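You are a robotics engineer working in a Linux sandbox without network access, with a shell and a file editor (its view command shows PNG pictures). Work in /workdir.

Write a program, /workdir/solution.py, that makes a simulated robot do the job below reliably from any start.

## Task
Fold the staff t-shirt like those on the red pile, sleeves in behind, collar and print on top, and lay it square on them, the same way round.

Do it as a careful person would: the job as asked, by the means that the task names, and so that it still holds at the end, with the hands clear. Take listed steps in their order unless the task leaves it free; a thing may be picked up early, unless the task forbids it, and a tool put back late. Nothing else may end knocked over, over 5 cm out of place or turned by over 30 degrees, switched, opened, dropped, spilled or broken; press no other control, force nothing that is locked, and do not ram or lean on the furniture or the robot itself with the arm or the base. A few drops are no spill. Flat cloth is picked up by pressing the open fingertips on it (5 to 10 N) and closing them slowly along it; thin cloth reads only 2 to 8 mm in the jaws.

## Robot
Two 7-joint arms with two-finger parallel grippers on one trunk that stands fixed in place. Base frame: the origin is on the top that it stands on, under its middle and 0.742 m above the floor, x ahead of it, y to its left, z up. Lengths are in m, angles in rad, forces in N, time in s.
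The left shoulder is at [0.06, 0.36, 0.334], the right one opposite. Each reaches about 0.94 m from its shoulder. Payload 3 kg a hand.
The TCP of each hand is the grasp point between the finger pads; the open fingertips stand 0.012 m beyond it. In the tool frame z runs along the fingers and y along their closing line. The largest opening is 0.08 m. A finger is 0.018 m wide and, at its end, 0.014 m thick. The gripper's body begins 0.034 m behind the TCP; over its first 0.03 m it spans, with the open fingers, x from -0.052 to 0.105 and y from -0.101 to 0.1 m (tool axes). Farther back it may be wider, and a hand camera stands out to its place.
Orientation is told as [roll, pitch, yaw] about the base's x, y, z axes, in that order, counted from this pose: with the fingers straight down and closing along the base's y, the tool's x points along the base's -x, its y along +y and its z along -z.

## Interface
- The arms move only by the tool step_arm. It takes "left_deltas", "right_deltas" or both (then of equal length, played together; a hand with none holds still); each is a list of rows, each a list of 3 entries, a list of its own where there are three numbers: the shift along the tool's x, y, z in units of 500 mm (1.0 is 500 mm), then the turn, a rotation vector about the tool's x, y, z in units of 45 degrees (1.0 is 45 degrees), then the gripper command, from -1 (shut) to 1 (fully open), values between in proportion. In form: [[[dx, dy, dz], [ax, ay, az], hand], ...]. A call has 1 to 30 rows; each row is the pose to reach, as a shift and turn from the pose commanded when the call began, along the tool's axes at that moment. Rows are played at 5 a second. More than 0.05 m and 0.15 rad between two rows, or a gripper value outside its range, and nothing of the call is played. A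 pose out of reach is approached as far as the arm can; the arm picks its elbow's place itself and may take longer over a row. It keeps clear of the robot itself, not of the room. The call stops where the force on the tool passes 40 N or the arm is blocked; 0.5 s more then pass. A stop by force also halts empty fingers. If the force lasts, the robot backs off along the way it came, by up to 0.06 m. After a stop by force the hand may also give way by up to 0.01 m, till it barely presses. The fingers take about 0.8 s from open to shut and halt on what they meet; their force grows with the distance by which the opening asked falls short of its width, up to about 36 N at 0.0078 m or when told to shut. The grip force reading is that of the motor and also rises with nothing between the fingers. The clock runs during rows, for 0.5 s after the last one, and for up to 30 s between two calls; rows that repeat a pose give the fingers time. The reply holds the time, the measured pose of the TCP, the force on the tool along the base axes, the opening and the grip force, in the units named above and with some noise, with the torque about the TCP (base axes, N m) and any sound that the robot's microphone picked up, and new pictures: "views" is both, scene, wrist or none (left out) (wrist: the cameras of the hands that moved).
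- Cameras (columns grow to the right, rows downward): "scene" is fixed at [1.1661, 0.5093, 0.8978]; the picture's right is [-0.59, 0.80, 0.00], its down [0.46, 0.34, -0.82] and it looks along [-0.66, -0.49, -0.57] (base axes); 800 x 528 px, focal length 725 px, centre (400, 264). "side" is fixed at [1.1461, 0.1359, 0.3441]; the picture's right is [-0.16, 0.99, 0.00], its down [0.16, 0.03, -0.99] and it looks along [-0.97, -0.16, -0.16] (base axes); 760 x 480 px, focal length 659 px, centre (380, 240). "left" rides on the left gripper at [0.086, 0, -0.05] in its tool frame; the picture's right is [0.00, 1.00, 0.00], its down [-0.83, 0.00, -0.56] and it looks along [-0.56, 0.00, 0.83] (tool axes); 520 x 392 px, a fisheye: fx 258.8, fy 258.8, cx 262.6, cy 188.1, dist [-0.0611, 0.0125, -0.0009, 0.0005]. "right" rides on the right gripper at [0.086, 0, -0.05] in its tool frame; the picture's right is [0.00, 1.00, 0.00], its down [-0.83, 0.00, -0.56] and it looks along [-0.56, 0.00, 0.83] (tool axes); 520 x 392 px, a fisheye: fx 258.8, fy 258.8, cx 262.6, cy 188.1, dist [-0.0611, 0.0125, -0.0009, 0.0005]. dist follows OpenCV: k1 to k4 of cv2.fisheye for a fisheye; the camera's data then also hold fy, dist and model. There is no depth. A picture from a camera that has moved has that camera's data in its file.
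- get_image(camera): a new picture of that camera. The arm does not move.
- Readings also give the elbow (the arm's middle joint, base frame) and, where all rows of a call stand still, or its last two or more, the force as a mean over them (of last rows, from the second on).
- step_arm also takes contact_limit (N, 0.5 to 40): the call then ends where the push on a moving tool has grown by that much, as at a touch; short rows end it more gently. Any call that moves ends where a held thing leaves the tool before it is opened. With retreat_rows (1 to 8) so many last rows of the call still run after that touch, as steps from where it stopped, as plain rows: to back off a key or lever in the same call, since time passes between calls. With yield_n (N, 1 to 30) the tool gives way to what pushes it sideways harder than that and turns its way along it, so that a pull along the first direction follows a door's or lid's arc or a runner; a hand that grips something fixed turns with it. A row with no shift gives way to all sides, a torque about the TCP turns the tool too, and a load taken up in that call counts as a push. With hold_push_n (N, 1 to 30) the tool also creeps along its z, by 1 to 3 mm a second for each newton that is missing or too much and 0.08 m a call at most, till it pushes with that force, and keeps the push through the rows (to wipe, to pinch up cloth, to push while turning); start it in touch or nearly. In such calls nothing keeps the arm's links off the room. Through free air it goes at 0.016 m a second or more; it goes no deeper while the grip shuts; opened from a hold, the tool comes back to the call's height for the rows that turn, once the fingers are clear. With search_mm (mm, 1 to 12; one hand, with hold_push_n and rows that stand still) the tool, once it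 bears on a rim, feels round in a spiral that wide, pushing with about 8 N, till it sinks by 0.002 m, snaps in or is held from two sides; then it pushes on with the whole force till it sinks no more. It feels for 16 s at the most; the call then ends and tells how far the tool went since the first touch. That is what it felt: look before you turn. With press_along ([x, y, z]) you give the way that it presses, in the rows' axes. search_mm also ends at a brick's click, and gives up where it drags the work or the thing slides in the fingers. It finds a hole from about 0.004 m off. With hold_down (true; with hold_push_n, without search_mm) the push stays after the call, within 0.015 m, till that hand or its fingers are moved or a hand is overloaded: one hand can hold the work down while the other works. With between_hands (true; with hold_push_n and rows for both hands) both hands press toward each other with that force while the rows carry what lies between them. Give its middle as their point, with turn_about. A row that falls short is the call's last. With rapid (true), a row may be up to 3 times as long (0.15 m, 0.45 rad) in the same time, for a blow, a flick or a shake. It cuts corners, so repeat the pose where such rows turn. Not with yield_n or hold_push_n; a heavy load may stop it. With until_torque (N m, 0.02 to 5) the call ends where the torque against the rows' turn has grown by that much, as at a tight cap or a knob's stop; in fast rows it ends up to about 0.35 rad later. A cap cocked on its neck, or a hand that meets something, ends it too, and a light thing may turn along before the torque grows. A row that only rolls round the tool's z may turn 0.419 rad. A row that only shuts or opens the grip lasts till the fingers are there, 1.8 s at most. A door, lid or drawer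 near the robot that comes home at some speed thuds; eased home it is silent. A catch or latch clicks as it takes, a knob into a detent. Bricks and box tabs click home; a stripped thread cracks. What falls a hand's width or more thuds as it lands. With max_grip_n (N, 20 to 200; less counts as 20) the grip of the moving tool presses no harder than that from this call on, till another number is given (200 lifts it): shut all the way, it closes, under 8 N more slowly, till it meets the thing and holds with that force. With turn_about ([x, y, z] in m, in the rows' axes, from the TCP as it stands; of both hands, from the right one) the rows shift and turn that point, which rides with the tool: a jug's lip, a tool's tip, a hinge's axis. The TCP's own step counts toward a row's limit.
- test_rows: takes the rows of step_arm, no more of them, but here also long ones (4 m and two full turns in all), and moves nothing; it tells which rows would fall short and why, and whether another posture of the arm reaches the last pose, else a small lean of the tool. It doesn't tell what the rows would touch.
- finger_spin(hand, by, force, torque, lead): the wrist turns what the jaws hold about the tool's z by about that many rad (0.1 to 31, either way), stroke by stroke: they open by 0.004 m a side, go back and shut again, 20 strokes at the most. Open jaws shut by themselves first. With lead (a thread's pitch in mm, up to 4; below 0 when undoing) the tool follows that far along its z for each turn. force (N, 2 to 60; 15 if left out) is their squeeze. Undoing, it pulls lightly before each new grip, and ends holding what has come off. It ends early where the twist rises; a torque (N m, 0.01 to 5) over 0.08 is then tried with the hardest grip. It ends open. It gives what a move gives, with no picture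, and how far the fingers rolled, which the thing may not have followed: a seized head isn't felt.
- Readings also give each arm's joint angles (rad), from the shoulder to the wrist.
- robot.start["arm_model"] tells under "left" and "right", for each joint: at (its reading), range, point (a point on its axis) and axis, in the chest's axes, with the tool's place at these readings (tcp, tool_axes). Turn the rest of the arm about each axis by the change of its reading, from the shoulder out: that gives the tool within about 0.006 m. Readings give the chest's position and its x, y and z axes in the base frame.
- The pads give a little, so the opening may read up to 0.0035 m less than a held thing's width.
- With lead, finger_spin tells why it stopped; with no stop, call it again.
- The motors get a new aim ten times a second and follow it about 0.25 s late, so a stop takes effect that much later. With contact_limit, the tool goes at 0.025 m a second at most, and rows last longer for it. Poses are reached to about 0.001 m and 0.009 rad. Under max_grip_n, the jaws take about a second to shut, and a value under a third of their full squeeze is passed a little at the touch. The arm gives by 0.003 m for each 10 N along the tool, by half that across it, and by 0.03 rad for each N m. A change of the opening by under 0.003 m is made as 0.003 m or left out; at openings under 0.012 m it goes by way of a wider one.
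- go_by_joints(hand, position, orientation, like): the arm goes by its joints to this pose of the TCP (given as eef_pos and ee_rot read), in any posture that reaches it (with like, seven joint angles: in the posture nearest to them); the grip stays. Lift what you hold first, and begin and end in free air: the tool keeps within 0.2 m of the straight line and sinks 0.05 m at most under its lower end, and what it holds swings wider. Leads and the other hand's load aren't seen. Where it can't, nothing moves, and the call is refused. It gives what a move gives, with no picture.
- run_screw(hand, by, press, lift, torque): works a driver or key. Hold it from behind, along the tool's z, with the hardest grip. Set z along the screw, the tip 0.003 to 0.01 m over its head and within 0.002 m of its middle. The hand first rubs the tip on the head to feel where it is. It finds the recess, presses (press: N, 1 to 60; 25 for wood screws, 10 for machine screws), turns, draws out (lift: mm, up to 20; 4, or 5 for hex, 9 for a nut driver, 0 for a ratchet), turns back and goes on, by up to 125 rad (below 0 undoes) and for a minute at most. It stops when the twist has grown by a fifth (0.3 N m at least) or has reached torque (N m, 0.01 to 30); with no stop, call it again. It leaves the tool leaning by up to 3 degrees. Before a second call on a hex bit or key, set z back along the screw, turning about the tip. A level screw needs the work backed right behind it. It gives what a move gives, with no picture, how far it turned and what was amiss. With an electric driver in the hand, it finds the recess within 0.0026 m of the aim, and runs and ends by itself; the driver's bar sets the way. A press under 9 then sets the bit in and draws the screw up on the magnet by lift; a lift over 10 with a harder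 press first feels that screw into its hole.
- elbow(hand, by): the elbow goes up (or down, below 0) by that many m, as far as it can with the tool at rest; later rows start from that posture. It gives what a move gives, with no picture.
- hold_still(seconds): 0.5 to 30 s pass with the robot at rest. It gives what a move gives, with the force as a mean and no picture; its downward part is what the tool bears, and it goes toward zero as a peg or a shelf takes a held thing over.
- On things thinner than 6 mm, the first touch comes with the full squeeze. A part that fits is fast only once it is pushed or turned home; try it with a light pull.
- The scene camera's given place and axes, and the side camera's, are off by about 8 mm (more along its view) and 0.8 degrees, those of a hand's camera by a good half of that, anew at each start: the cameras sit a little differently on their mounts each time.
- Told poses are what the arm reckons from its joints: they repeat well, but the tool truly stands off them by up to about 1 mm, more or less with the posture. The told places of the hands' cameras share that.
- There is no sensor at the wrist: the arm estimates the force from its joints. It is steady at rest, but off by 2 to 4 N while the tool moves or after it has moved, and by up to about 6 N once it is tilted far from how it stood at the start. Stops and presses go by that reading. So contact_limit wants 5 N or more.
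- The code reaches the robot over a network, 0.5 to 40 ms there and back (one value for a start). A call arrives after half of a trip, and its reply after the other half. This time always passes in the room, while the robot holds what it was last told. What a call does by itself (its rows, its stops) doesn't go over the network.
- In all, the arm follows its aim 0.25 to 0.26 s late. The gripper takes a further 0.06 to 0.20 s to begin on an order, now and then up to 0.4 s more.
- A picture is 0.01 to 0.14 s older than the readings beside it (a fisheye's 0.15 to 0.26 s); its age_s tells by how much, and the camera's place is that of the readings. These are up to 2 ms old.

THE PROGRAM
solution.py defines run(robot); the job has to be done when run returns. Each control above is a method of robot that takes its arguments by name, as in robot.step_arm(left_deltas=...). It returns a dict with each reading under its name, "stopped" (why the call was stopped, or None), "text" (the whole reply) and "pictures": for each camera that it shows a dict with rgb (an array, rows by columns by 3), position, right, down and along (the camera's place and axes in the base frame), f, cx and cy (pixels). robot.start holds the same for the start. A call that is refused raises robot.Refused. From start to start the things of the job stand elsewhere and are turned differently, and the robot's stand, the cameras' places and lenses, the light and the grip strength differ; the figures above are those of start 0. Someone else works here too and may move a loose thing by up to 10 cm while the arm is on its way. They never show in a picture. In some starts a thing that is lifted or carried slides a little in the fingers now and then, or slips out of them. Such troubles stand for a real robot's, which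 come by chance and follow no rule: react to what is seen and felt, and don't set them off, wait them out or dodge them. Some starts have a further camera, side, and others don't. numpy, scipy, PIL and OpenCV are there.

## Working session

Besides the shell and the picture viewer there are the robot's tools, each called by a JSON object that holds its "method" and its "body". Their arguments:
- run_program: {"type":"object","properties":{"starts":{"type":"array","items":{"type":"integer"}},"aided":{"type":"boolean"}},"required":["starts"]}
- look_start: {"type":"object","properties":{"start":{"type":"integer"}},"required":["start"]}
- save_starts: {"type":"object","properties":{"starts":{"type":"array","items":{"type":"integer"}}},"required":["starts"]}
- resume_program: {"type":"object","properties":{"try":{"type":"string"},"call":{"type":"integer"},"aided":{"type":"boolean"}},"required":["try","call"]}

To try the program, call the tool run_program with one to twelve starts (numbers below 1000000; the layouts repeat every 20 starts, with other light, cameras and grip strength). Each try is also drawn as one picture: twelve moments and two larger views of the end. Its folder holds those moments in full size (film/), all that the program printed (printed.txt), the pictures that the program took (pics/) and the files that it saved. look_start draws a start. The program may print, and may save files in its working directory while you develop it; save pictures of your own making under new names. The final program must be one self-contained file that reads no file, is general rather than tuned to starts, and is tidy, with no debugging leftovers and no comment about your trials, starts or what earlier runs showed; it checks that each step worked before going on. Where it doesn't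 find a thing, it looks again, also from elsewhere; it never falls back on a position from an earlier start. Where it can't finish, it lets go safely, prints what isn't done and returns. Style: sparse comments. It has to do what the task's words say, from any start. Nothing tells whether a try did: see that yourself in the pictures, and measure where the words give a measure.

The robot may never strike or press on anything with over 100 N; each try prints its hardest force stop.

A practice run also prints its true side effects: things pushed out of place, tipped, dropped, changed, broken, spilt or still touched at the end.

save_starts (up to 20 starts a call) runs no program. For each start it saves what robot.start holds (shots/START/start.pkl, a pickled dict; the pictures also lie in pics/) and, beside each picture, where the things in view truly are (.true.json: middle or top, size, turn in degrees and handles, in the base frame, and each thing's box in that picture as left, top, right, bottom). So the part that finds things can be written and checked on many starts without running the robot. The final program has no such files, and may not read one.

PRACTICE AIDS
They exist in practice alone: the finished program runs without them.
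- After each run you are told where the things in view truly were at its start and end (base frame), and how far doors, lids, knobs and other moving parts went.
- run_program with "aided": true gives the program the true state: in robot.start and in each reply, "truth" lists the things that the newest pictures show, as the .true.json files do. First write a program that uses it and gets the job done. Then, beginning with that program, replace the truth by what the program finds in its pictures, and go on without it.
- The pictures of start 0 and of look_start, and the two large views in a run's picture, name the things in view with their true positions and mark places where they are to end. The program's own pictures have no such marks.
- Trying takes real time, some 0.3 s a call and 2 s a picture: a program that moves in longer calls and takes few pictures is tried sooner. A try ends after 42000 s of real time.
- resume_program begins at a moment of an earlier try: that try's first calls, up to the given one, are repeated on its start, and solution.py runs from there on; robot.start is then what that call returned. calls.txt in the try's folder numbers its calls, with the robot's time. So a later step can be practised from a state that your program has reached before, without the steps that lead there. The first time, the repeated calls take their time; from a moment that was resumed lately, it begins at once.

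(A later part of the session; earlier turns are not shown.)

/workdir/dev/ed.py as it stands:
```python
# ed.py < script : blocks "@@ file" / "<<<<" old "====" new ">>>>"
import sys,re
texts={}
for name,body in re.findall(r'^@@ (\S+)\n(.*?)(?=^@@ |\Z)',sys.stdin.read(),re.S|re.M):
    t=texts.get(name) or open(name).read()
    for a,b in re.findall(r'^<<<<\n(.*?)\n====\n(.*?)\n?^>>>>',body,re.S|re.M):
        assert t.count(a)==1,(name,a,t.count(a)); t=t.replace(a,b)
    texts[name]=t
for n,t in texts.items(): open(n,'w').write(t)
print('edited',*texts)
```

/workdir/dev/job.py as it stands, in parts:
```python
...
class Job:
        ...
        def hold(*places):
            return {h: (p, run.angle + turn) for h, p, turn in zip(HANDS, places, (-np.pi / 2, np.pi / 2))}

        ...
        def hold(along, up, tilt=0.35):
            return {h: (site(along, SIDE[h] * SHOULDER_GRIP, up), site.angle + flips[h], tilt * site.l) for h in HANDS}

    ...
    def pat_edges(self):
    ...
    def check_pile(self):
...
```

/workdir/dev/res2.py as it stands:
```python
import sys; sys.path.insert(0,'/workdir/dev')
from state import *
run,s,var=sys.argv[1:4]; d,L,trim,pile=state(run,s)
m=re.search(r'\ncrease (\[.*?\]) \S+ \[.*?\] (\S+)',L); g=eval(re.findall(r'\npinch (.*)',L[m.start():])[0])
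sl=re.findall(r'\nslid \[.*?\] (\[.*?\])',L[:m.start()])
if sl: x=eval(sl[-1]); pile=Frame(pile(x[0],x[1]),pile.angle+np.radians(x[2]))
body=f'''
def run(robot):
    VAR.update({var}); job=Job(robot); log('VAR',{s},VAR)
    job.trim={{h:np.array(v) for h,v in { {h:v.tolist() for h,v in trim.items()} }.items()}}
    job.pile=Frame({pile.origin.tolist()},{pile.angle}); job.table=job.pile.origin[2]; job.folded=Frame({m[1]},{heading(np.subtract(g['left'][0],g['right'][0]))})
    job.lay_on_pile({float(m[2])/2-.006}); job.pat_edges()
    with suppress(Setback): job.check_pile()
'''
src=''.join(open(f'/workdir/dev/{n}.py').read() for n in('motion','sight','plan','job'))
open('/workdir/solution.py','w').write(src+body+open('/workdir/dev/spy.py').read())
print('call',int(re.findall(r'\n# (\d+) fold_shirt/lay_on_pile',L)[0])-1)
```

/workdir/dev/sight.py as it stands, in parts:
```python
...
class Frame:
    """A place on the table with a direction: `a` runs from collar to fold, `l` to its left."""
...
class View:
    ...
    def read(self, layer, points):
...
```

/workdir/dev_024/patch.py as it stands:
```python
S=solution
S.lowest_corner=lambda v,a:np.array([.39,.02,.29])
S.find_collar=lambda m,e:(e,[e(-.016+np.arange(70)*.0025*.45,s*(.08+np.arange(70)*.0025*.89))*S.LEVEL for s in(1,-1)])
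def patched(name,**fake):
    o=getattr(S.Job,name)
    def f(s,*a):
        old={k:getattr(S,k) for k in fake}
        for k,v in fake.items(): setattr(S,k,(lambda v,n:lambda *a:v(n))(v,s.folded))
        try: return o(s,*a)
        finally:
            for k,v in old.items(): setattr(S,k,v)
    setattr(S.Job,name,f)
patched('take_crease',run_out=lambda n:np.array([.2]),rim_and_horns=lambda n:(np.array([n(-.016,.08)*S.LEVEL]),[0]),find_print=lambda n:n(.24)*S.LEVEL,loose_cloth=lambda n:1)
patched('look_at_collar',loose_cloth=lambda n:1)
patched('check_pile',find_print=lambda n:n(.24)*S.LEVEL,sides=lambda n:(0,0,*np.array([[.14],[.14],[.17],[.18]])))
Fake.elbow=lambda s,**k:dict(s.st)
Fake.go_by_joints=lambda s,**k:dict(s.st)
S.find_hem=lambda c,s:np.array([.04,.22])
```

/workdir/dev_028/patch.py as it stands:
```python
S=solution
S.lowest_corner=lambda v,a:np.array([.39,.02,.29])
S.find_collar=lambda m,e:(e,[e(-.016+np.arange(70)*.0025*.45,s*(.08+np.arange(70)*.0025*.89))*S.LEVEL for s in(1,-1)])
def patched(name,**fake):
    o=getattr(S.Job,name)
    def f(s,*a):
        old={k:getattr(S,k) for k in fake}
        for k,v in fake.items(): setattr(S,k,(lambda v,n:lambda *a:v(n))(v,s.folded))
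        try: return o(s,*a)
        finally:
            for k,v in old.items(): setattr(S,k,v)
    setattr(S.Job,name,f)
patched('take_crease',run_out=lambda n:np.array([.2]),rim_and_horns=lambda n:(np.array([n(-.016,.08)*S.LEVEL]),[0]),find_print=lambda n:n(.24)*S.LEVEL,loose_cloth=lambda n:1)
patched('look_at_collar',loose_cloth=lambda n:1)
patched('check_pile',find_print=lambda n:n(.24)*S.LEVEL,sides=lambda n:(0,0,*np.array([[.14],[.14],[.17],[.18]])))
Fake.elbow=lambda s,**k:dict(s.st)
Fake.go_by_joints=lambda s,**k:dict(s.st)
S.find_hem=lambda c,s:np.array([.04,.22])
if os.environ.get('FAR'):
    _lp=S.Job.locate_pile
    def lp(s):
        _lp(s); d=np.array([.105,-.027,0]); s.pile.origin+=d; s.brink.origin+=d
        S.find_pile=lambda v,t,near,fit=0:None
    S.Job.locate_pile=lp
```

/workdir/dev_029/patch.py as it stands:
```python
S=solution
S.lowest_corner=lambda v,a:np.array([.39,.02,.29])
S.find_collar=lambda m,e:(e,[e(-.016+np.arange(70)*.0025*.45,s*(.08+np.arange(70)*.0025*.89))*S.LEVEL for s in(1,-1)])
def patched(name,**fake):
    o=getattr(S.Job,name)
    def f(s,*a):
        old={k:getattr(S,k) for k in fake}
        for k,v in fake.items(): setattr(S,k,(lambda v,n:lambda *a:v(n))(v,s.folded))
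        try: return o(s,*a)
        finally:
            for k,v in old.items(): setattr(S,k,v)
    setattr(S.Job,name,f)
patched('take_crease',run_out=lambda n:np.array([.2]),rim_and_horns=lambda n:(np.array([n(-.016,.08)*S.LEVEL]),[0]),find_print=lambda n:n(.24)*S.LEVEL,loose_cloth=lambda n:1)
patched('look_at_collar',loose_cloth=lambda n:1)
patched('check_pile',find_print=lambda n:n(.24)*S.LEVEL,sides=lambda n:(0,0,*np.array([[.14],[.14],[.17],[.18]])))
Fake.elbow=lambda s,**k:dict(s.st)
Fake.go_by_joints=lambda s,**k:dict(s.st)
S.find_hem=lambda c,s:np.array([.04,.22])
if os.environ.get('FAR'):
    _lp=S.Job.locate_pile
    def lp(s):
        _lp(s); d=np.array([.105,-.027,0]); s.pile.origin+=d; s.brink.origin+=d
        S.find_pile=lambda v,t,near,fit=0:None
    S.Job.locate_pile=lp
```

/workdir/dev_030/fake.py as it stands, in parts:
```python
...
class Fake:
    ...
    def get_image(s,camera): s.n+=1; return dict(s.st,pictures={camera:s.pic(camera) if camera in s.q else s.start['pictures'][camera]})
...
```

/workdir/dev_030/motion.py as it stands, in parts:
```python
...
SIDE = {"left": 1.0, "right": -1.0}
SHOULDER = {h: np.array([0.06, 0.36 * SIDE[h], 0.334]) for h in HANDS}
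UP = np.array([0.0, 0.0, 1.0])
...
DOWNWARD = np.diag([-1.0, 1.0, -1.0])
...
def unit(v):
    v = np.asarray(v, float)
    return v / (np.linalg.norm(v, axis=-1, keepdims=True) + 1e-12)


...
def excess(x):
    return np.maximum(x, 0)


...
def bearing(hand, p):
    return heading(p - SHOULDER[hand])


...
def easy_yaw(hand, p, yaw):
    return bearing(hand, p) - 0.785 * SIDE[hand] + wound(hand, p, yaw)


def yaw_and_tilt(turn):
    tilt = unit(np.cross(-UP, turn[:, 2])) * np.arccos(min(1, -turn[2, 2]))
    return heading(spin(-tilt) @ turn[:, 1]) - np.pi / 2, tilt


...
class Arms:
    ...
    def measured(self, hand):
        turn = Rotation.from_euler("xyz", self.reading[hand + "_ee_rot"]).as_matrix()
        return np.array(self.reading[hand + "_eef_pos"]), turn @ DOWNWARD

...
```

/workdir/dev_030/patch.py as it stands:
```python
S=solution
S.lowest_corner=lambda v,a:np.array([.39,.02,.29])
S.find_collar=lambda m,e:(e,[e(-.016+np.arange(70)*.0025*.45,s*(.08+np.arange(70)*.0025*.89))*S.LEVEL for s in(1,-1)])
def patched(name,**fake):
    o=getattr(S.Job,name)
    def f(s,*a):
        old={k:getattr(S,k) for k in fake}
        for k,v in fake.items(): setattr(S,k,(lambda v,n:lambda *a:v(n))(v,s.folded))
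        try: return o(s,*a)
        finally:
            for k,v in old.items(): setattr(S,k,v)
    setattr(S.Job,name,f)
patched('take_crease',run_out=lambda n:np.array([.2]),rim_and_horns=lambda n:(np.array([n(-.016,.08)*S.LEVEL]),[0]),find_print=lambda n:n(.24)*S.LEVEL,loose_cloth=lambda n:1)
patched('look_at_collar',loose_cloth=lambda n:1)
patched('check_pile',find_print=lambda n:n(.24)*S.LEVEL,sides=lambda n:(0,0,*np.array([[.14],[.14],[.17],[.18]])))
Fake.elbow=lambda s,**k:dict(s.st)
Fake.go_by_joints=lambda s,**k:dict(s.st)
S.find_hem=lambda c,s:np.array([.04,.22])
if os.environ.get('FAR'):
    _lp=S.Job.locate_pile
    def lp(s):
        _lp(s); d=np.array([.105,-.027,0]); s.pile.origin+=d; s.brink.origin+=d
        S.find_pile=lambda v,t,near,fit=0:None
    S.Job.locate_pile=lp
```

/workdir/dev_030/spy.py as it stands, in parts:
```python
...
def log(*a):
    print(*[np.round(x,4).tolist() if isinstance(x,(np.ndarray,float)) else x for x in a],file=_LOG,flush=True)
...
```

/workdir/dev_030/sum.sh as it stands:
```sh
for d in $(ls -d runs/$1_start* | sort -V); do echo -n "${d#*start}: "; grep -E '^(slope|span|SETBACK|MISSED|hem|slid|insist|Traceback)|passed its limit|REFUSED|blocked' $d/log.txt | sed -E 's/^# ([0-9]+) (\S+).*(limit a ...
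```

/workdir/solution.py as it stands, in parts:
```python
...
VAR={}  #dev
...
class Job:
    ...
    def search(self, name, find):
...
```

```bash
cd /workdir && python3 dev/ed.py <<'E'
@@ dev/motion.py
<<<<
    def raise_elbows(self, hands, slack=0.11):
        for h in hands:
            p, turn, opening = self.aim[h]
            outward = unit(np.cross(UP, p - 0.207 * turn[:, 2] - SHOULDER[h]))
            if opening == 0.08 and abs(self.reading[h + "_joint angles"][2]) > 1.3:
                way = bearing(h, p)
                roll = SIDE[h] * (easy_yaw(h, p, yaw_and_tilt(turn)[0]) - way)
                with suppress(self.robot.Refused):
                    self.reading = self.robot.go_by_joints(
                        hand=h, position=p.tolist(), like=[-SIDE[h] * way, 0, 0, 2, 0, 1.4, roll],
                        orientation=Rotation.from_matrix(turn @ DOWNWARD).as_euler("xyz").tolist())
            elif abs((self.reading[h + "_elbow"] - SHOULDER[h]) @ outward) > slack:
                with suppress(self.robot.Refused):
                    self.reading = self.robot.elbow(hand=h, by=0.2)
====
    def untwist(self, hand):
        """An empty hand's arm goes back to its plain posture."""
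        p, turn, opening = self.aim[hand]
        p, way = p + excess(0.24 - p[2]) * UP, bearing(hand, p)
        roll = SIDE[hand] * (easy_yaw(hand, p, yaw_and_tilt(turn)[0]) - way)
        self.reading = self.robot.go_by_joints(
            hand=hand, position=p.tolist(), like=[-SIDE[hand] * way, 0, 0, 2, 0, 1.4, roll],
            orientation=Rotation.from_matrix(turn @ DOWNWARD).as_euler("xyz").tolist())
        self.aim[hand] = (*self.measured(hand), opening)

    def raise_elbows(self, hands, slack=0.11):
        for h in hands:
            p, turn, opening = self.aim[h]
            joints = self.reading[h + "_joint angles"]
            outward = unit(np.cross(UP, p - 0.207 * turn[:, 2] - SHOULDER[h]))
            with suppress(self.robot.Refused):
                if opening > 0.03 and p[2] > 0.11 and (abs(joints[2]) > 1.3 or abs(joints[4]) > 2.6 or joints[5] < -0.4):
                    self.untwist(h)
                elif abs((self.reading[h + "_elbow"] - SHOULDER[h]) @ outward) > slack:
                    self.reading = self.robot.elbow(hand=h, by=0.2)
>>>>
@@ dev/job.py
<<<<
        self.attempt = 0

====
        self.attempt, self.laid = 0, False

>>>>
<<<<
        self.folded = Frame(self.pile(-middle), self.pile.angle)
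====
        self.folded, self.laid = Frame(self.pile(-middle), self.pile.angle), True
>>>>
<<<<
        self.arms.robot.get_image(camera='side') if 'side' in self.arms.robot.start['pictures'] else 0  #dev
====
        self.laid = False
        self.arms.robot.get_image(camera='side') if 'side' in self.arms.robot.start['pictures'] else 0  #dev
>>>>
<<<<
    def fold_shirt(self):
        if not self.pile:
====
    def fold_shirt(self):
        if not self.pile:
>>>>
<<<<
            self.pat_edges()
        self.check_pile()
====
            self.pat_edges()
>>>>
<<<<
                self.fold_shirt()
                return True
====
                if not self.laid:
                    self.fold_shirt()
                self.check_pile()
                return True
>>>>
E
python3 - <<'E'
# how often would the new condition fire in earlier runs, and did go_by_joints ever get refused?
import glob,re,numpy as np,collections
c=collections.Counter(); n=0
for d in sorted(glob.glob('/workdir/runs/042_*')+glob.glob('/workdir/runs/037_*')+glob.glob('/workdir/runs/036_*')):
    L=open(d+'/log.txt').read().split('\n'); n+=1
    for i,l in enumerate(L):
        if 'REFUSED' in l: print(d[-12:],l[:200])
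        if l.startswith('   state') and '196' not in d:
            q=[eval(x) for x in re.findall(r'\((\[.*?\]),',l)]
            for h,j in zip('lr',q):
                if abs(j[4])>2.6 or j[5]<-.4: c[(L[i-1].split()[2],h,'wrist')]+=1
                if abs(j[2])>1.3: c[(L[i-1].split()[2],h,'q3')]+=1
print(n); [print(k,v) for k,v in c.most_common()]
E
sh dev/sum.sh 042 2>&1 | cut -c1-220 | head -60; cat dev/cmp.py
```

```text
edited dev/motion.py dev/job.py
036_start148 # 27 go_by_joints REFUSED it found no way there; nothing moved
036_start333 # 48 go_by_joints REFUSED it found no way there; nothing moved
36
('take_lowest/photograph', 'r', 'q3') 42
('take_diagonal/take_lowest', 'r', 'q3') 35
('take_lowest/photograph', 'l', 'q3') 32
('take_lowest/set_jaws', 'r', 'q3') 26
('take_diagonal/take_lowest', 'l', 'q3') 23
('take_shoulders/pinch', 'l', 'q3') 17
('take_diagonal/swing_clear', 'r', 'q3') 13
('take_lowest/set_jaws', 'l', 'q3') 11
('fold_shirt/spread', 'r', 'q3') 11
('pinch/touch', 'l', 'q3') 9
('fold_shirt/halve', 'l', 'q3') 8
('look/photograph', 'r', 'q3') 8
('take_crease/pinch', 'r', 'q3') 8
('spread/raise_elbows', 'r', 'q3') 7
('pinch/raise_elbows', 'l', 'q3') 5
('pinch/set_jaws', 'l', 'q3') 5
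('take_shoulders/pinch', 'r', 'q3') 5
('fold_shirt/lay_on_pile', 'l', 'wrist') 5
('halve/set_jaws', 'l', 'q3') 4
('spread/set_jaws', 'r', 'q3') 3
('fold_shirt/release_sleeve', 'r', 'q3') 2
('look/photograph', 'l', 'q3') 2
('pinch/touch', 'r', 'q3') 2
('pinch/press_and_shut', 'r', 'q3') 2
('lay_on_pile/set_jaws', 'l', 'wrist') 2
('take_diagonal/swing_clear', 'l', 'q3') 1
('release_sleeve/set_jaws', 'r', 'q3') 1
('regroup/set_jaws', 'r', 'q3') 1
('regroup/set_jaws', 'l', 'q3') 1
180: span .6972;slope .4346;hem [.048, .232];[.0, .0];[.0051, .0081];.006;[.0044, .0031];[.012, .024, .0125, .0115];
181: span .7011;slope .4108;hem [.065, .243];[.0, .0];[.0035, .0082];.008;[.0035, .0039];[.004, .017, .0135, .0075];
183: span .7025;slope .4134;hem [.049, .232];[.0, .0];[.0041, .0011];.014;[.004, .0042];[.007, .016, .0105, .0085];
185: slid [.004, .013, -2.838] [-.006, .058, 13.328];span .6858;slope .4358;hem [.056, .209];[.0, .0];[.0103, .013];.01;[.0123, .0038];[.014, .008, .0305, .0165];slid [-.007, .005, -1.126] [-.007, .005, -1.126];
186: span .702;slope .4016;hem [.025, .202];[.0, .0];[.0018, .0084];.005;[.0013, .0049];[.005, .001, .0075, .0185];
187: slid [.002, .005, -.224] [-.0, .024, 6.747];span .7065;slope .4133;hem [.053, .241];[.0, .0];[.0069, .0108];.021;[.0043, .0016];[.005, .001, .0015, .0005];slid [-.007, .005, -.48] [-.007, .005, -.48];
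188: span .7085;slope .4309;hem [.07, .267];[.0, .0];[.0153, .0032];.013;[.0255, .0008];[.018, .016, -.0025, .0245];
190: slid [.002, .006, -1.405] [-.001, .029, 6.772];span .6896;slope .4249;hem [.058, .234];[.0, .0];[.0034, .0083];.006;[.0019, .0109];[.008, .004, .0125, .0115];slid [-.003, .003, -1.838] [-.003, .003, -1.838];
191: span .7122;slope .4387;hem [.051, .251];[.0, .0];[.0056, .0206];.013;[.0021, .003];[.007, .007, .0055, .0115];
193: span .6912;slope .3925;hem [.063, .242];[.0, .0];[.0023, .0042];.012;[.0071, .0007];[.01, .004, .0005, .0125];
196: span .7131;slope .4091;hem [.038, .239];[.0, .0];[.0078, .0001];.002;
   SB 0 a pose was out of reach;
   SB 1 a pose was out of reach;
   SB 2 a pose was out of reach;
198: slid [.001, .003, -.971] [-.001, .021, 5.395];span .6878;slope .438;hem [.069, .239];[.0, .0];[.0012, .0026];.0;[.006, .0065];[.005, .013, .0125, .0055];slid [.001, -.005, 1.576] [.001, -.005, 1.576];
# cmp.py run:start ... : final top views + true corners
import sys; sys.path.insert(0,'dev')
from state import *
from ortho import ortho
from pick import truths
out=[]
for a in sys.argv[1:]:
    run,s=a.split(':'); d=f'runs/{run}_start{s}'; A=open(d+'/log.txt').read(); T=truths(d)
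    L=A[:A.index('insist the shirt is not in the middle')]; P=eval(re.findall(r'   pile (.*)',L)[-1]); n=int(re.findall(r'# (\d+) look/photo',L)[-1])
    pile=Frame(P['centre'],np.radians(P['yaw']-90)); t=T[n]; v=''.join(re.findall(r'VAR \d+ (.*)',L))
    print(a,v,np.round(100*np.array(pile.local(np.array(t['corners']+[t['neck']]))).T,1).tolist(),'top %.1f'%(100*(t['top_z']-P['centre'][2]-.01)))
    im=ortho(f'{d}/c{n:03d}_right.png',P['centre'],pile.angle,.05,(.24,.2),box=[(.372,.286)])[30:450,30:370].copy()
    im=(255*(im/255.)**.8).astype('u1'); cv2.putText(im,a+v,(5,15),0,.5,(0,255,0),1); out.append(im)
cv2.imwrite('v/a.jpg',grid(out,4 if len(out)<9 else 6)[...,::-1],[1,88])
```

```bash
cd /workdir && sed -i 's/opening > 0.03 and p\[2\] > 0.11/opening > 0.03 and p[2] > 0.1/' dev/motion.py && python3 dev/cmp.py 042:180 042:181 042:183 042:185 042:186 042:187 042:188 042:190 042:191 042:193 042:198; grep truth runs/042_start180/log.txt | tail -1
```

```text
042:180  [[-15.2, 13.1], [-16.4, -12.3], [16.3, -14.2], [17.9, 12.2], [-15.9, 0.3]] top 4.1
042:181  [[-15.4, -13.4], [18.6, -13.2], [18.8, 11.9], [-14.9, 13.5], [-15.3, 0.5]] top 3.4
042:183  [[-15.8, -12.5], [16.4, -15.0], [18.5, 12.2], [-14.0, 14.3], [-15.5, 0.4]] top 3.0
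042:185  [[-14.7, 13.9], [-14.8, -13.8], [20.0, -11.7], [18.9, 13.8], [-16.1, 0.7]] top 3.4
042:186  [[-16.5, -13.0], [18.2, -12.2], [18.3, 12.9], [-15.5, 14.3], [-16.6, 0.2]] top 3.5
042:187  [[-15.0, 14.5], [-15.2, -12.7], [16.8, -10.5], [18.3, 13.0], [-15.6, -0.7]] top 3.9
042:188  [[-17.6, -13.5], [15.1, -13.6], [17.6, 12.9], [-14.5, 14.8], [-17.2, 1.3]] top 3.6
042:190  [[-14.8, 14.4], [-15.5, -13.2], [18.5, -11.3], [18.1, 13.0], [-15.9, 0.4]] top 3.3
042:191  [[-15.6, 13.7], [-15.3, -13.7], [17.3, -12.7], [18.5, 11.6], [-15.8, 0.6]] top 3.4
042:193  [[-15.0, 13.2], [-16.0, -13.3], [15.2, -12.9], [18.4, 11.7], [-15.6, 1.1]] top 4.3
042:198  [[-15.6, 13.6], [-13.6, -15.1], [19.3, -13.1], [18.3, 12.9], [-15.9, 0.5]] top 3.3
   truth {'name': 'staff t-shirt', 'centre': [0.445, -0.237, 0.043], 'corners': [[0.241, -0.158, 0.047], [0.304, -0.405, 0.056], [0.622, -0.327, 0.042], [0.561, -0.07, 0.044]], 'top_z': 0.073, 'own_corners': [[0.348, -0.276, 0.033], [0.324, -0.228, 0.041], [0.414, -0.296, 0.053], [0.405, -0.221, 0.033]], 'lies_open': 0.29, 'neck': [0.272, -0.283, 0.033]}
```

View /workdir/v/a.jpg

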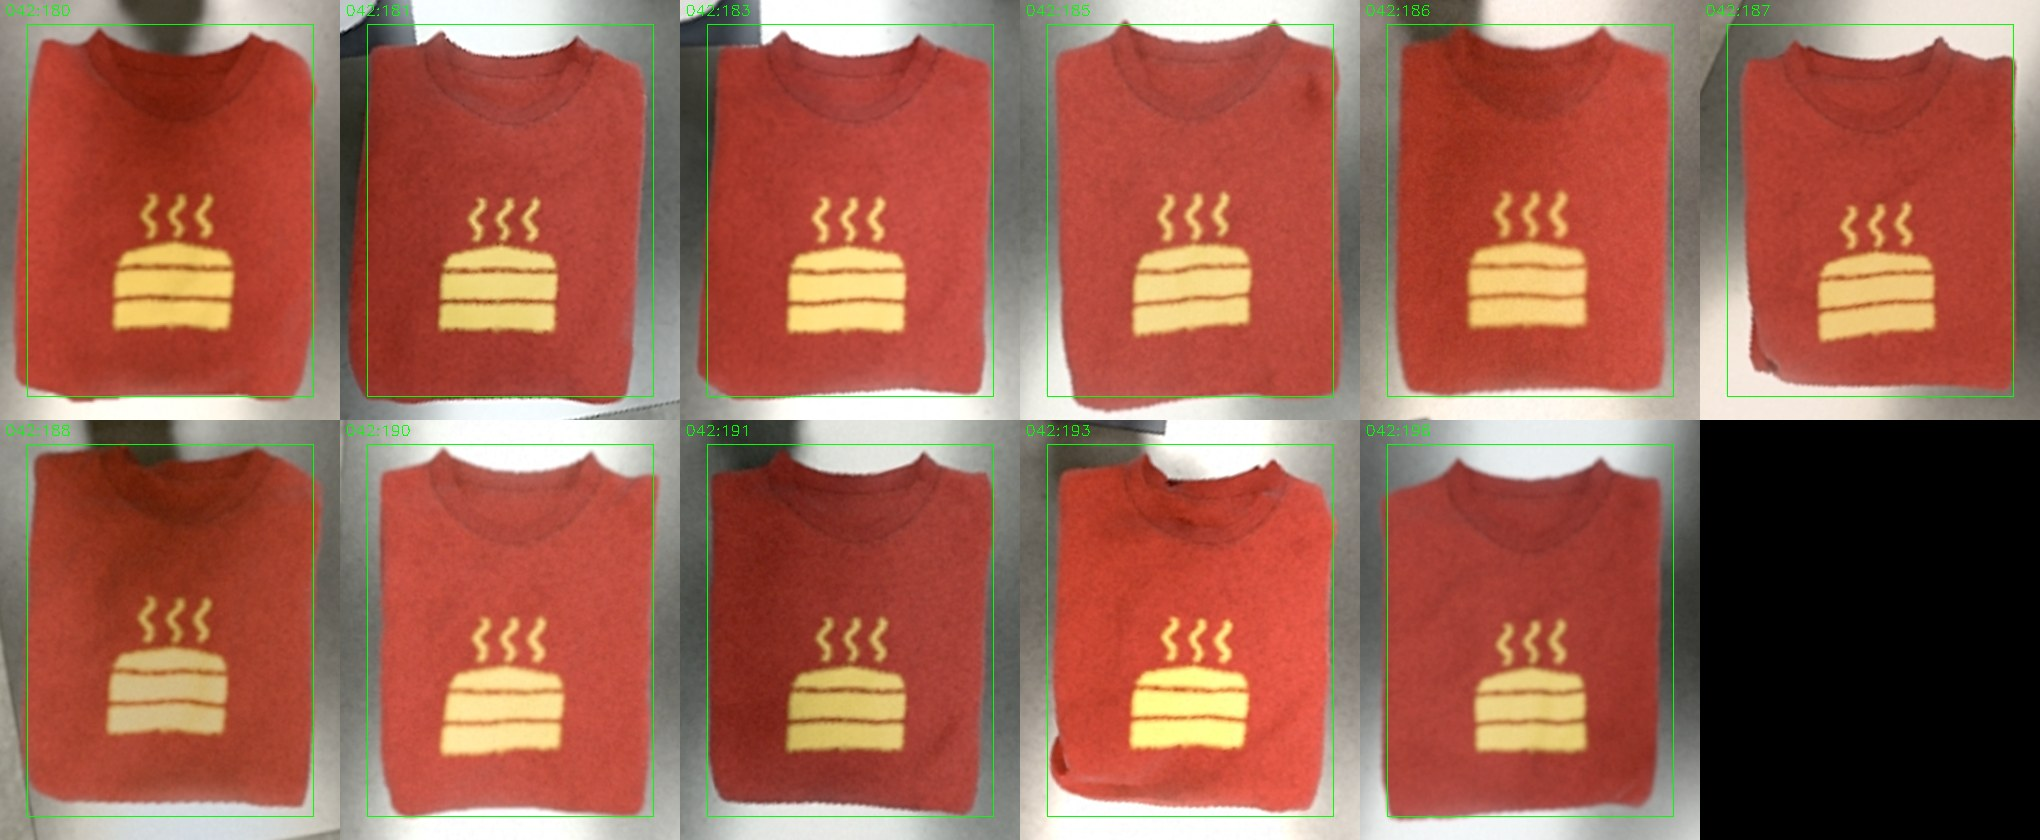

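```bash
cd /workdir && python3 dev/ed.py <<'E'
@@ dev/job.py
<<<<
hold(-0.037, 0.373, lead=0.09), hold(-0.128, 0.279, lead=0.125))
====
hold(-0.037, 0.373, lead=0.085), hold(-0.128, 0.279, lead=0.113))
>>>>
<<<<
hold(0.115, 0.036, 0.5))
====
hold(0.114, 0.036, 0.5, lead=-0.02))
>>>>
<<<<
abs(offset), 0.028)
====
abs(offset), (0.033, 0.028))
>>>>
E
python3 dev/res2.py 042 196 "{}" && python3 - <<'E'
import re
s=open('/workdir/solution.py').read()
s2=re.sub(r"job\.lay_on_pile\(([\d.]+)\); job\.pat_edges\(\)",r"job.folded=Frame(job.pile(-\1),job.pile.angle); job.arms.aim={h:(*a[:2],.035) for h,a in job.arms.aim.items()}; job.pat_edges()",s)
assert s2!=s
open('/workdir/solution.py','w').write(s2)
E
```

```text
edited dev/job.py
call 53
```

{"method": "resume_program", "body": {"try": "042_start196", "call": 62, "aided": true}}

```text
start 196: the program ran to its end; ended at 226 s after 29 calls; force stops 0; side effects: none; picture: runs/043_start196/film.png
truly, at the start (base frame, m): staff t-shirt middle [0.303, 0.069, 0.038], its own corners (two of the hem, then the upper outer ends) [[0.219, 0.112, -0.001], [0.322, 0.079, -0.004], [0.167, 0.006, 0.006], [0.277, 0.157, -0.005]], the middle of its top edge [0.378, -0.017, -0.001], 12% lying open; folded staff t-shirt middle [0.558, -0.231, 0.024], turned 157.0 degrees; folded staff t-shirt middle [0.555, -0.224, 0.004], turned 154.0 degrees
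truly, at the end (base frame, m): staff t-shirt middle [0.565, -0.209, 0.045], its own corners (two of the hem, then the upper outer ends) [[0.523, -0.308, 0.036], [0.468, -0.314, 0.049], [0.579, -0.297, 0.046], [0.485, -0.241, 0.035]], the middle of its top edge [0.497, -0.376, 0.035], 29% lying open; folded staff t-shirt middle [0.558, -0.231, 0.024], turned 157.0 degrees; folded staff t-shirt middle [0.555, -0.224, 0.004], turned 154.0 degrees
```

```bash
cd /workdir; grep -v truth runs/043_start196/log.txt | cut -c1-330 | head -12; tail -3 runs/043_start196/log.txt | cut -c1-300; grep -n "#dev\|#final\|views=\|VAR" dev/motion.py dev/sight.py dev/plan.py dev/job.py | cut -c1-150
```

```text
   pile {'centre': [0.558, -0.231, 0.024], 'yaw': 157.0}
VAR 196 {}
# 1 pat_edges/look t 172.9 l[0.488, -0.002, 0.165] w0.035 r[0.4, -0.234, 0.182] w0.0351   ['left hand out of reach, approached as far as the arm can: row 2 (row 2: joint 6, 7 at its end (1 is at the shoulder); short by 0.015 m and 0.087 rad)']
   state ([-0.009, 0.639, 0.955, 1.915, 2.211, -0.569, -3.632], [0.6, 1.3, -0.8]) ([0.543, -0.215, -0.105, 2.728, -0.401, 0.808, -0.635], [-1.3, -0.9, -1.5]) real 1.8
# 2 raise_elbows/untwist t 176.6 l[0.488, -0.003, 0.24] w0.035   
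   state ([0.869, 0.045, -0.154, 2.423, 0.25, 0.279, -1.47], [0.0, -1.3, 0.8]) ([0.543, -0.213, -0.103, 2.726, -0.403, 0.808, -0.632], [-0.9, -0.7, -1.6]) real 2.3
# 3 pat_edges/look t 180.4 l[0.362, 0.691, 0.359] w0.0795 r[0.362, -0.69, 0.36] w0.0798   
   state ([0.124, -0.506, -0.85, 2.328, -0.403, 1.192, -0.806], [0.7, 0.5, 1.4]) ([-0.005, -0.454, -0.742, 2.335, -0.33, 1.168, -0.862], [-0.1, -1.1, -0.5]) real 2.1
# 4 look/raise_elbows t 181.6 l[0.362, 0.691, 0.359] w0.0795   ['left hand out of reach, approached as far as the arm can: row 1']
   state ([-0.159, -0.398, -0.614, 2.34, -0.248, 1.143, -0.932], [0.5, 2.1, -0.3]) ([-0.005, -0.454, -0.742, 2.337, -0.33, 1.168, -0.862], [-0.6, -1.3, -0.6]) real 0.6
# 5 pat_edges t 185.1 r[0.412, -0.278, 0.088] w0.0798   
   state ([-0.157, -0.4, -0.614, 2.34, -0.25, 1.143, -0.932], [0.5, 0.8, -0.3]) ([0.997, 0.113, -0.74, 2.712, 0.239, 0.553, -2.705], [-0.1, -0.7, 1.2]) real 2.0
   truth {'name': 'staff t-shirt', 'centre': [0.565, -0.209, 0.045], 'corners': [[0.368, -0.321, 0.043], [0.62, -0.423, 0.051], [0.736, -0.112, 0.049], [0.51, -0.008, 0.049]], 'top_z': 0.072, 'own_corners': [[0.523, -0.308, 0.036], [0.468, -0.314, 0.049], [0.579, -0.297, 0.046], [0.485, -0.241, 0.03
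insist the shirt is not in the middle of the pile [0.0057, 0.0027] [0.033, 0.028]
insist the shirt sticks out over the pile [0.007, 0.01, 0.0175, 0.0115] [0.031, 0.03, 0.035, 0.034]
dev/motion.py:129:    def move(self, *steps, step=0.04, swing=0.13, views=None, **options):
dev/sight.py:143:    log('fit',np.mean(abs(misfit(q)) < 0.015))  #dev
dev/sight.py:163:    rest=agreed.copy(); rest[max(0,i-16):i+16,max(0,j-12):j+12]=0; log('brink',agreed.max(),rest.max())  #dev
dev/sight.py:212:    log('collar', best)  #dev
dev/plan.py:3:VAR={}  #dev
dev/job.py:34:        log('insist',complaint,np.array(errors,float),np.array(limits))  #dev
dev/job.py:37:        if VAR.get('force','#') in complaint: VAR.pop('force'); raise Setback('FORCED '+complaint)  #dev
dev/job.py:47:            if self.arms.move({h: (None, None, opening) for h in hands}, views='both' * (opening == 0)):
dev/job.py:77:        self.go(*steps, {"rows": 2, **{h: () for h in hands}}, views="both", **FAST)  #dev
dev/job.py:78:        #final self.go(*steps, {"rows": 2, **{h: () for h in hands}}, views="wrist", **FAST)
dev/job.py:116:        log('pinch',{h:(np.round(options[h][0]-.016*UP,3).tolist(),*np.round([grips[h][1],twist[i],tilt[i],strain(h,options[h][0],optio
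dev/job.py:130:                    log('MISSED',h)  #dev
dev/job.py:143:        if not self.arms.move({"rows": 5, hand: ()}, {hand: (None, None, 0.0)}, hold_push_n=push, views='both'):
dev/job.py:160:        log('trim',self.trim,*[(p.origin.round(4),round(np.degrees(p.angle),1),0) for p in piles])  #dev
dev/job.py:203:            log('corner',corner,bulge)  #dev
dev/job.py:224:        self.go(*self.route(ends(0), ends(-0.7)), views='scene', **FAST)
dev/job.py:232:        log('swing',hand,len(shifts),bulge@toward(3.6))  #dev
dev/job.py:233:        self.go(*self.route({h: (HANG + s, *yaw_and_tilt(self.arms.aim[h][1])) for h, s in shifts.items()}), views='scene')
dev/job.py:245:                       {hand: (start + sag,)}, {hand: (end + sag,)}, step=0.009, views='both')
dev/job.py:249:        log('slid',*[np.array([*f.local(self.pile.origin),np.degrees(wrap(self.pile.angle-f.angle))]).round(3) for f in (goal,self.home
dev/job.py:275:            log('span',span)  #dev
dev/job.py:291:        log('spread',run.origin,np.degrees(run.angle),length(self.arms.place("left") - self.arms.place("right")),np.array(run.local(ray
dev/job.py:302:        self.go(steps[0] | {"rows": 3}, *steps[1:], views='scene', **FAST)
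dev/job.py:311:        if found: log('neck',found[0].origin,np.degrees(found[0].angle),np.array(site.local(found[0].origin)),*[e[58] for e in found[1]
dev/job.py:323:        log('slope',slope)  #dev
dev/job.py:328:        log('sleeve',along,across,neck.local(p)[1])  #dev
dev/job.py:347:        log("flips",flips)  #dev
dev/job.py:353:        log('halve',site.origin,np.degrees(site.angle))  #dev
dev/job.py:362:        self.go(*self.route(hold(-0.03, 0.671)), {"rows": 5}, views='scene')
dev/job.py:369:        log('hem',corner,site.origin)  #dev
dev/job.py:374:        self.go(*self.route(hold(0.395, 0.311, 0), hold(0.195, 0.21, 0.4), above, end), step=0.03, views='scene')
dev/job.py:393:        log('horn',np.array(site.local(horn)),np.array(site.local(middle)))  #dev
dev/job.py:401:        log('crease',shirt.origin,np.degrees(wrap(shirt.angle-site.angle)),np.array(site.local(shirt.origin)),fold,0.15+run_out(cloth, 
dev/job.py:412:        log('follow',seen and (np.round(self.pile.local(seen.origin),4),np.degrees(wrap(seen.angle-self.pile.angle))))  #dev
dev/job.py:432:        self.go(*self.route(hold(0.0, 0.3, share=0)), views='scene')
dev/job.py:433:        self.go(*self.route(*[hold(0.03 + 0.21 * s, 0.54, share=s) for s in (0.15, 0.6, 1)]), views='both')
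dev/job.py:438:        self.go(*self.route(hold(-0.037, 0.373, lead=0.085), hold(-0.128, 0.279, lead=0.113)), step=0.025, views='both')
dev/job.py:439:        self.go(*self.route(hold(0.014, 0.126, 0.3), hold(0.114, 0.036, 0.5, lead=-0.02)), step=0.025, views='both')
dev/job.py:456:        self.arms.robot.get_image(camera='side') if 'side' in self.arms.robot.start['pictures'] else 0  #dev
dev/job.py:507:                log('SETBACK',self.attempt,setback)  #dev
dev/job.py:517:    dev_setup(robot)  #dev
```

View /workdir/runs/043_start196/film.png

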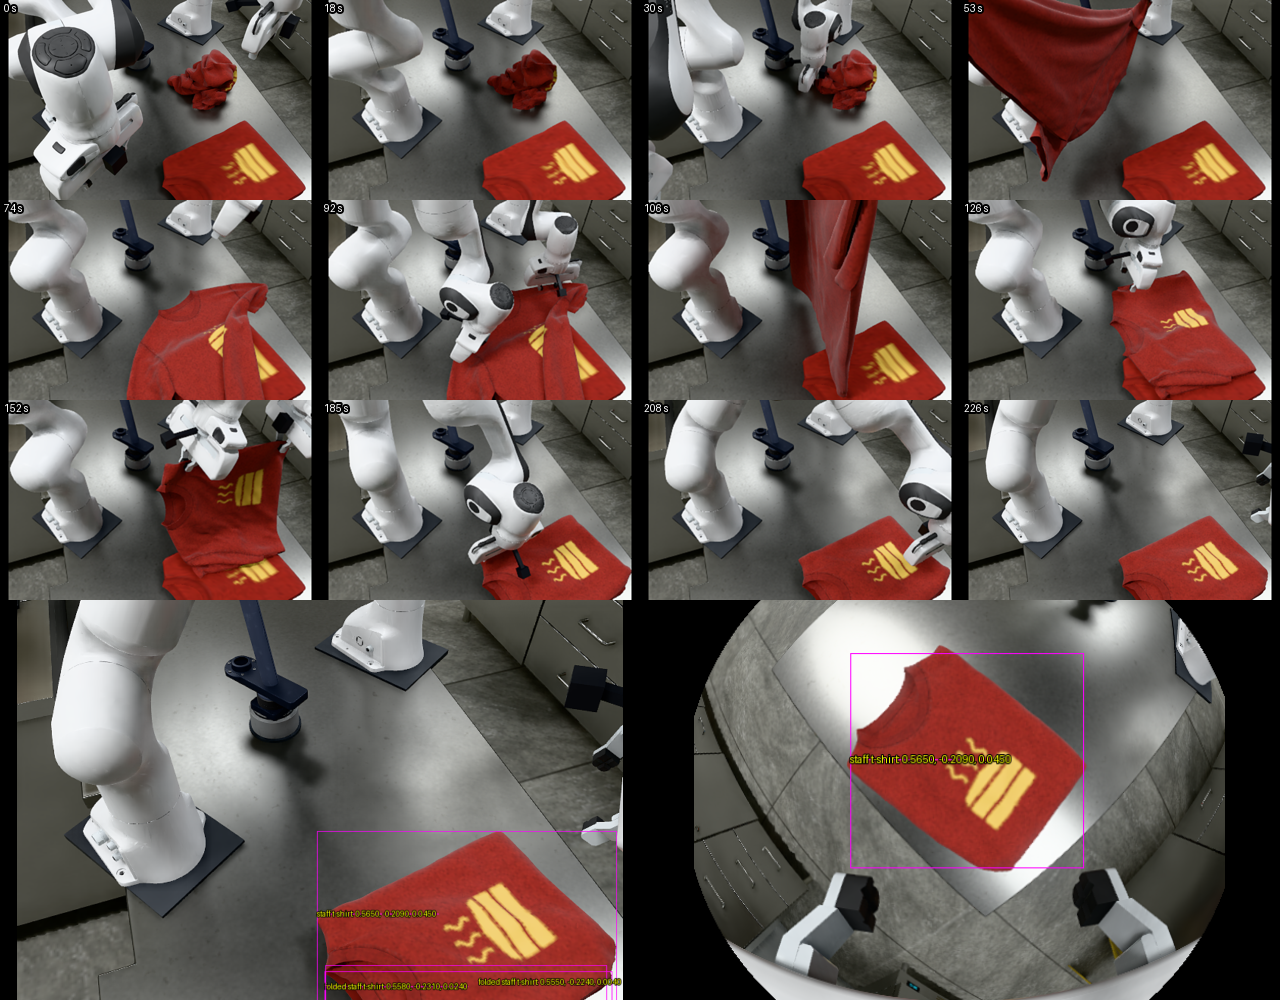

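```bash
cd /workdir && cat > dev/tidy.py <<'E'
import re
head='''"""Folds a crumpled t-shirt and lays it on the pile of folded ones.

The shirt is hung up to find two opposite corners, swept flat onto the table, halved by its shoulders,
and laid on the pile so that both sides and sleeves fold in behind. Lengths are in m, angles in rad.
"""
'''
src=''.join(open(f'/workdir/dev/{n}.py').read() for n in('motion','sight','plan','job'))
src=''.join(l for l in src.splitlines(True) if not l.rstrip().endswith('#dev')).replace('#final ','')
src=src.replace(", views='both' * (opening == 0)","")
src=re.sub(r", views='(both|scene)'","",src)
src=re.sub(r'\n{4,}','\n\n\n',src)
assert not re.search(r'\blog\(\'|VAR|#dev|truth|open\(',src)
open('/workdir/solution.py','w').write(head+src)
E
python3 dev/tidy.py; wc solution.py; awk 'length>120{print FILENAME":"NR": "length}' solution.py | wc -l; awk 'length>120{print NR": "$0}' solution.py; python3 -m pyflakes solution.py 2>&1 | head; cat dev/patch.py
```

```text
 1050  6584 53269 solution.py
21
380:             slopes = [np.arctan2(*neck.local(neck.origin + e[40] - e[0]) * np.array([1, s])) for e, s in zip(edges, (1, -1))]
398:     """The lowest part of the hanging cloth and how it bulges sideways above that, from its outlines in several views."""
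461:         for across, on_table, off_pile in ((-0.23, 0.3, 0.1), (-0.12, 1, 0.2), (0.04, 2, 1), (0.14, 3, 3), (0.23, 1, 1)):
472:         total = awkward("left", site(0.11, 0.17)) + awkward("right", site(-0.015, -0.2)) + awkward("right", site(0.3, -0.33))
487:     (-0.052, 0.02, -0.042), (0.105, 0.02, -0.034), (0.025, 0.1, -0.034), (-0.025, 0.1, -0.034), (-0.025, 0.06, -0.034))])
508:     cost = 0.4 * excess(0.3 - span) + excess(0.25 - span) + 3 * excess(0.22 - span) + excess(span - 0.68) + 3 * excess(span - 0.71)
559: PATS = np.array([(-0.11, 0.115), (0.02, 0.115), (0.14, 0.115), (0.14, 0.05), (0.14, -0.05), (0.14, -0.115), (0.02, -0.115), (-0.11, -0.115)])
560: LOOKOUTS = np.array([[(0.5, 0.3, 0), (0.4, -0.14, 0)], [(0.35, 0.62, 0), (0.45, -0.5, 0)], [(0.62, 0.2, 0), (0.3, -0.2, 0)]])
597:         now = {h: (p, *yaw_and_tilt(turn)) for h, (p, turn, _) in self.arms.aim.items() if any(h in s for s in stations)}
644:             views += self.look({"left": self.overhead("left", left, 0.58), "right": self.overhead("right", right, 0.62)})
679:         self.arms.move({hand: (self.arms.place(hand) * LEVEL + (self.table - 0.005) * UP,)}, step=0.004, contact_limit=5)
722:         spots = shirt(0.22, np.linspace(-0.09, -0.04, 11)) if pile_gap(self.pile, shirt(0.2, 0.06)) > -0.03 else shirt(0.315, [-0.105])
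726:         yaw = min((shirt.angle + np.pi / 2, shirt.angle - np.pi / 2), key=lambda yaw: abs(wound("right", spot, yaw) - 0.6))
743:             corner, bulge = lowest_corner([self.photograph([hand], {hand: pose})[0] for pose in poses], eye + 0.035 * UP)
823:         rays = sleeve + np.linspace(0.47, diagonal - 0.02, 9)[:, None, None] * toward(run.angle - np.arange(1.25, 1.6, 0.03))
825:         cost = awkward("right", rays[:-1]) + 2 * excess(self.brink.local(rays[-1])[0] + 0.13) + 0.05 * across - 0.3 * along
855:                 self.go({"left": (kept_clear("left", p - 0.12 * self.brink.a + 0.03 * UP),)}, {"left": (None, None, 0.08)})
877:             flips[h] = min((0, np.pi * (h == "left")), key=lambda flip: np.ptp([0, *(wound(h, q, yaw + flip) for q, yaw in poses)]))
911:         """Both hands pinch the two layers where the left side is to fold under; returns how far the middle is from the neck."""
929:         fold = 0.15 + np.median(np.nan_to_num(run_out(cloth, shirt(0.15, CREASE + np.linspace(-0.02, 0.02, 5)), shirt.a, 0.28)))
991:         self.insist("the shirt sticks out over the pile", reach - PILE_SIZE[[1, 1, 0, 0]] / 2, (0.031, 0.03, 0.035, 0.034))
python3.13: No module named pyflakes
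S=solution
S.lowest_corner=lambda v,a:(np.array([.39,.02,.29]),np.array([float(os.environ.get('B',-.06)),0,0]))
S.find_collar=lambda m,e:(e,[e(-.016+np.arange(70)*.0025*.45,s*(.08+np.arange(70)*.0025*.89))*S.LEVEL for s in(1,-1)])
def patched(name,**fake):
    o=getattr(S.Job,name)
    def f(s,*a):
        old={k:getattr(S,k) for k in fake}
        for k,v in fake.items(): setattr(S,k,(lambda v,n:lambda *a:v(n))(v,s.folded))
        try: return o(s,*a)
        finally:
            for k,v in old.items(): setattr(S,k,v)
    setattr(S.Job,name,f)
patched('take_crease',run_out=lambda n:np.array([.2]),rim_and_horns=lambda n:(np.array([n(-.016,.08)*S.LEVEL]),[0]),find_print=lambda n:n(.24)*S.LEVEL,loose_cloth=lambda n:1)
patched('look_at_collar',loose_cloth=lambda n:1)
patched('check_pile',find_print=lambda n:n(.24)*S.LEVEL,sides=lambda n:(0,0,*np.array([[.14],[.14],[.17],[.18]])))
Fake.elbow=lambda s,**k:dict(s.st)
Fake.go_by_joints=lambda s,**k:dict(s.st)
S.find_hem=lambda c,s:np.array([.04,.22])
if os.environ.get('FAR'):
    _lp=S.Job.locate_pile
    def lp(s):
        _lp(s); d=np.array([.105,-.027,0]); s.pile.origin+=d; s.brink.origin+=d
        S.find_pile=lambda v,t,near,fit=0:None
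    S.Job.locate_pile=lp
```

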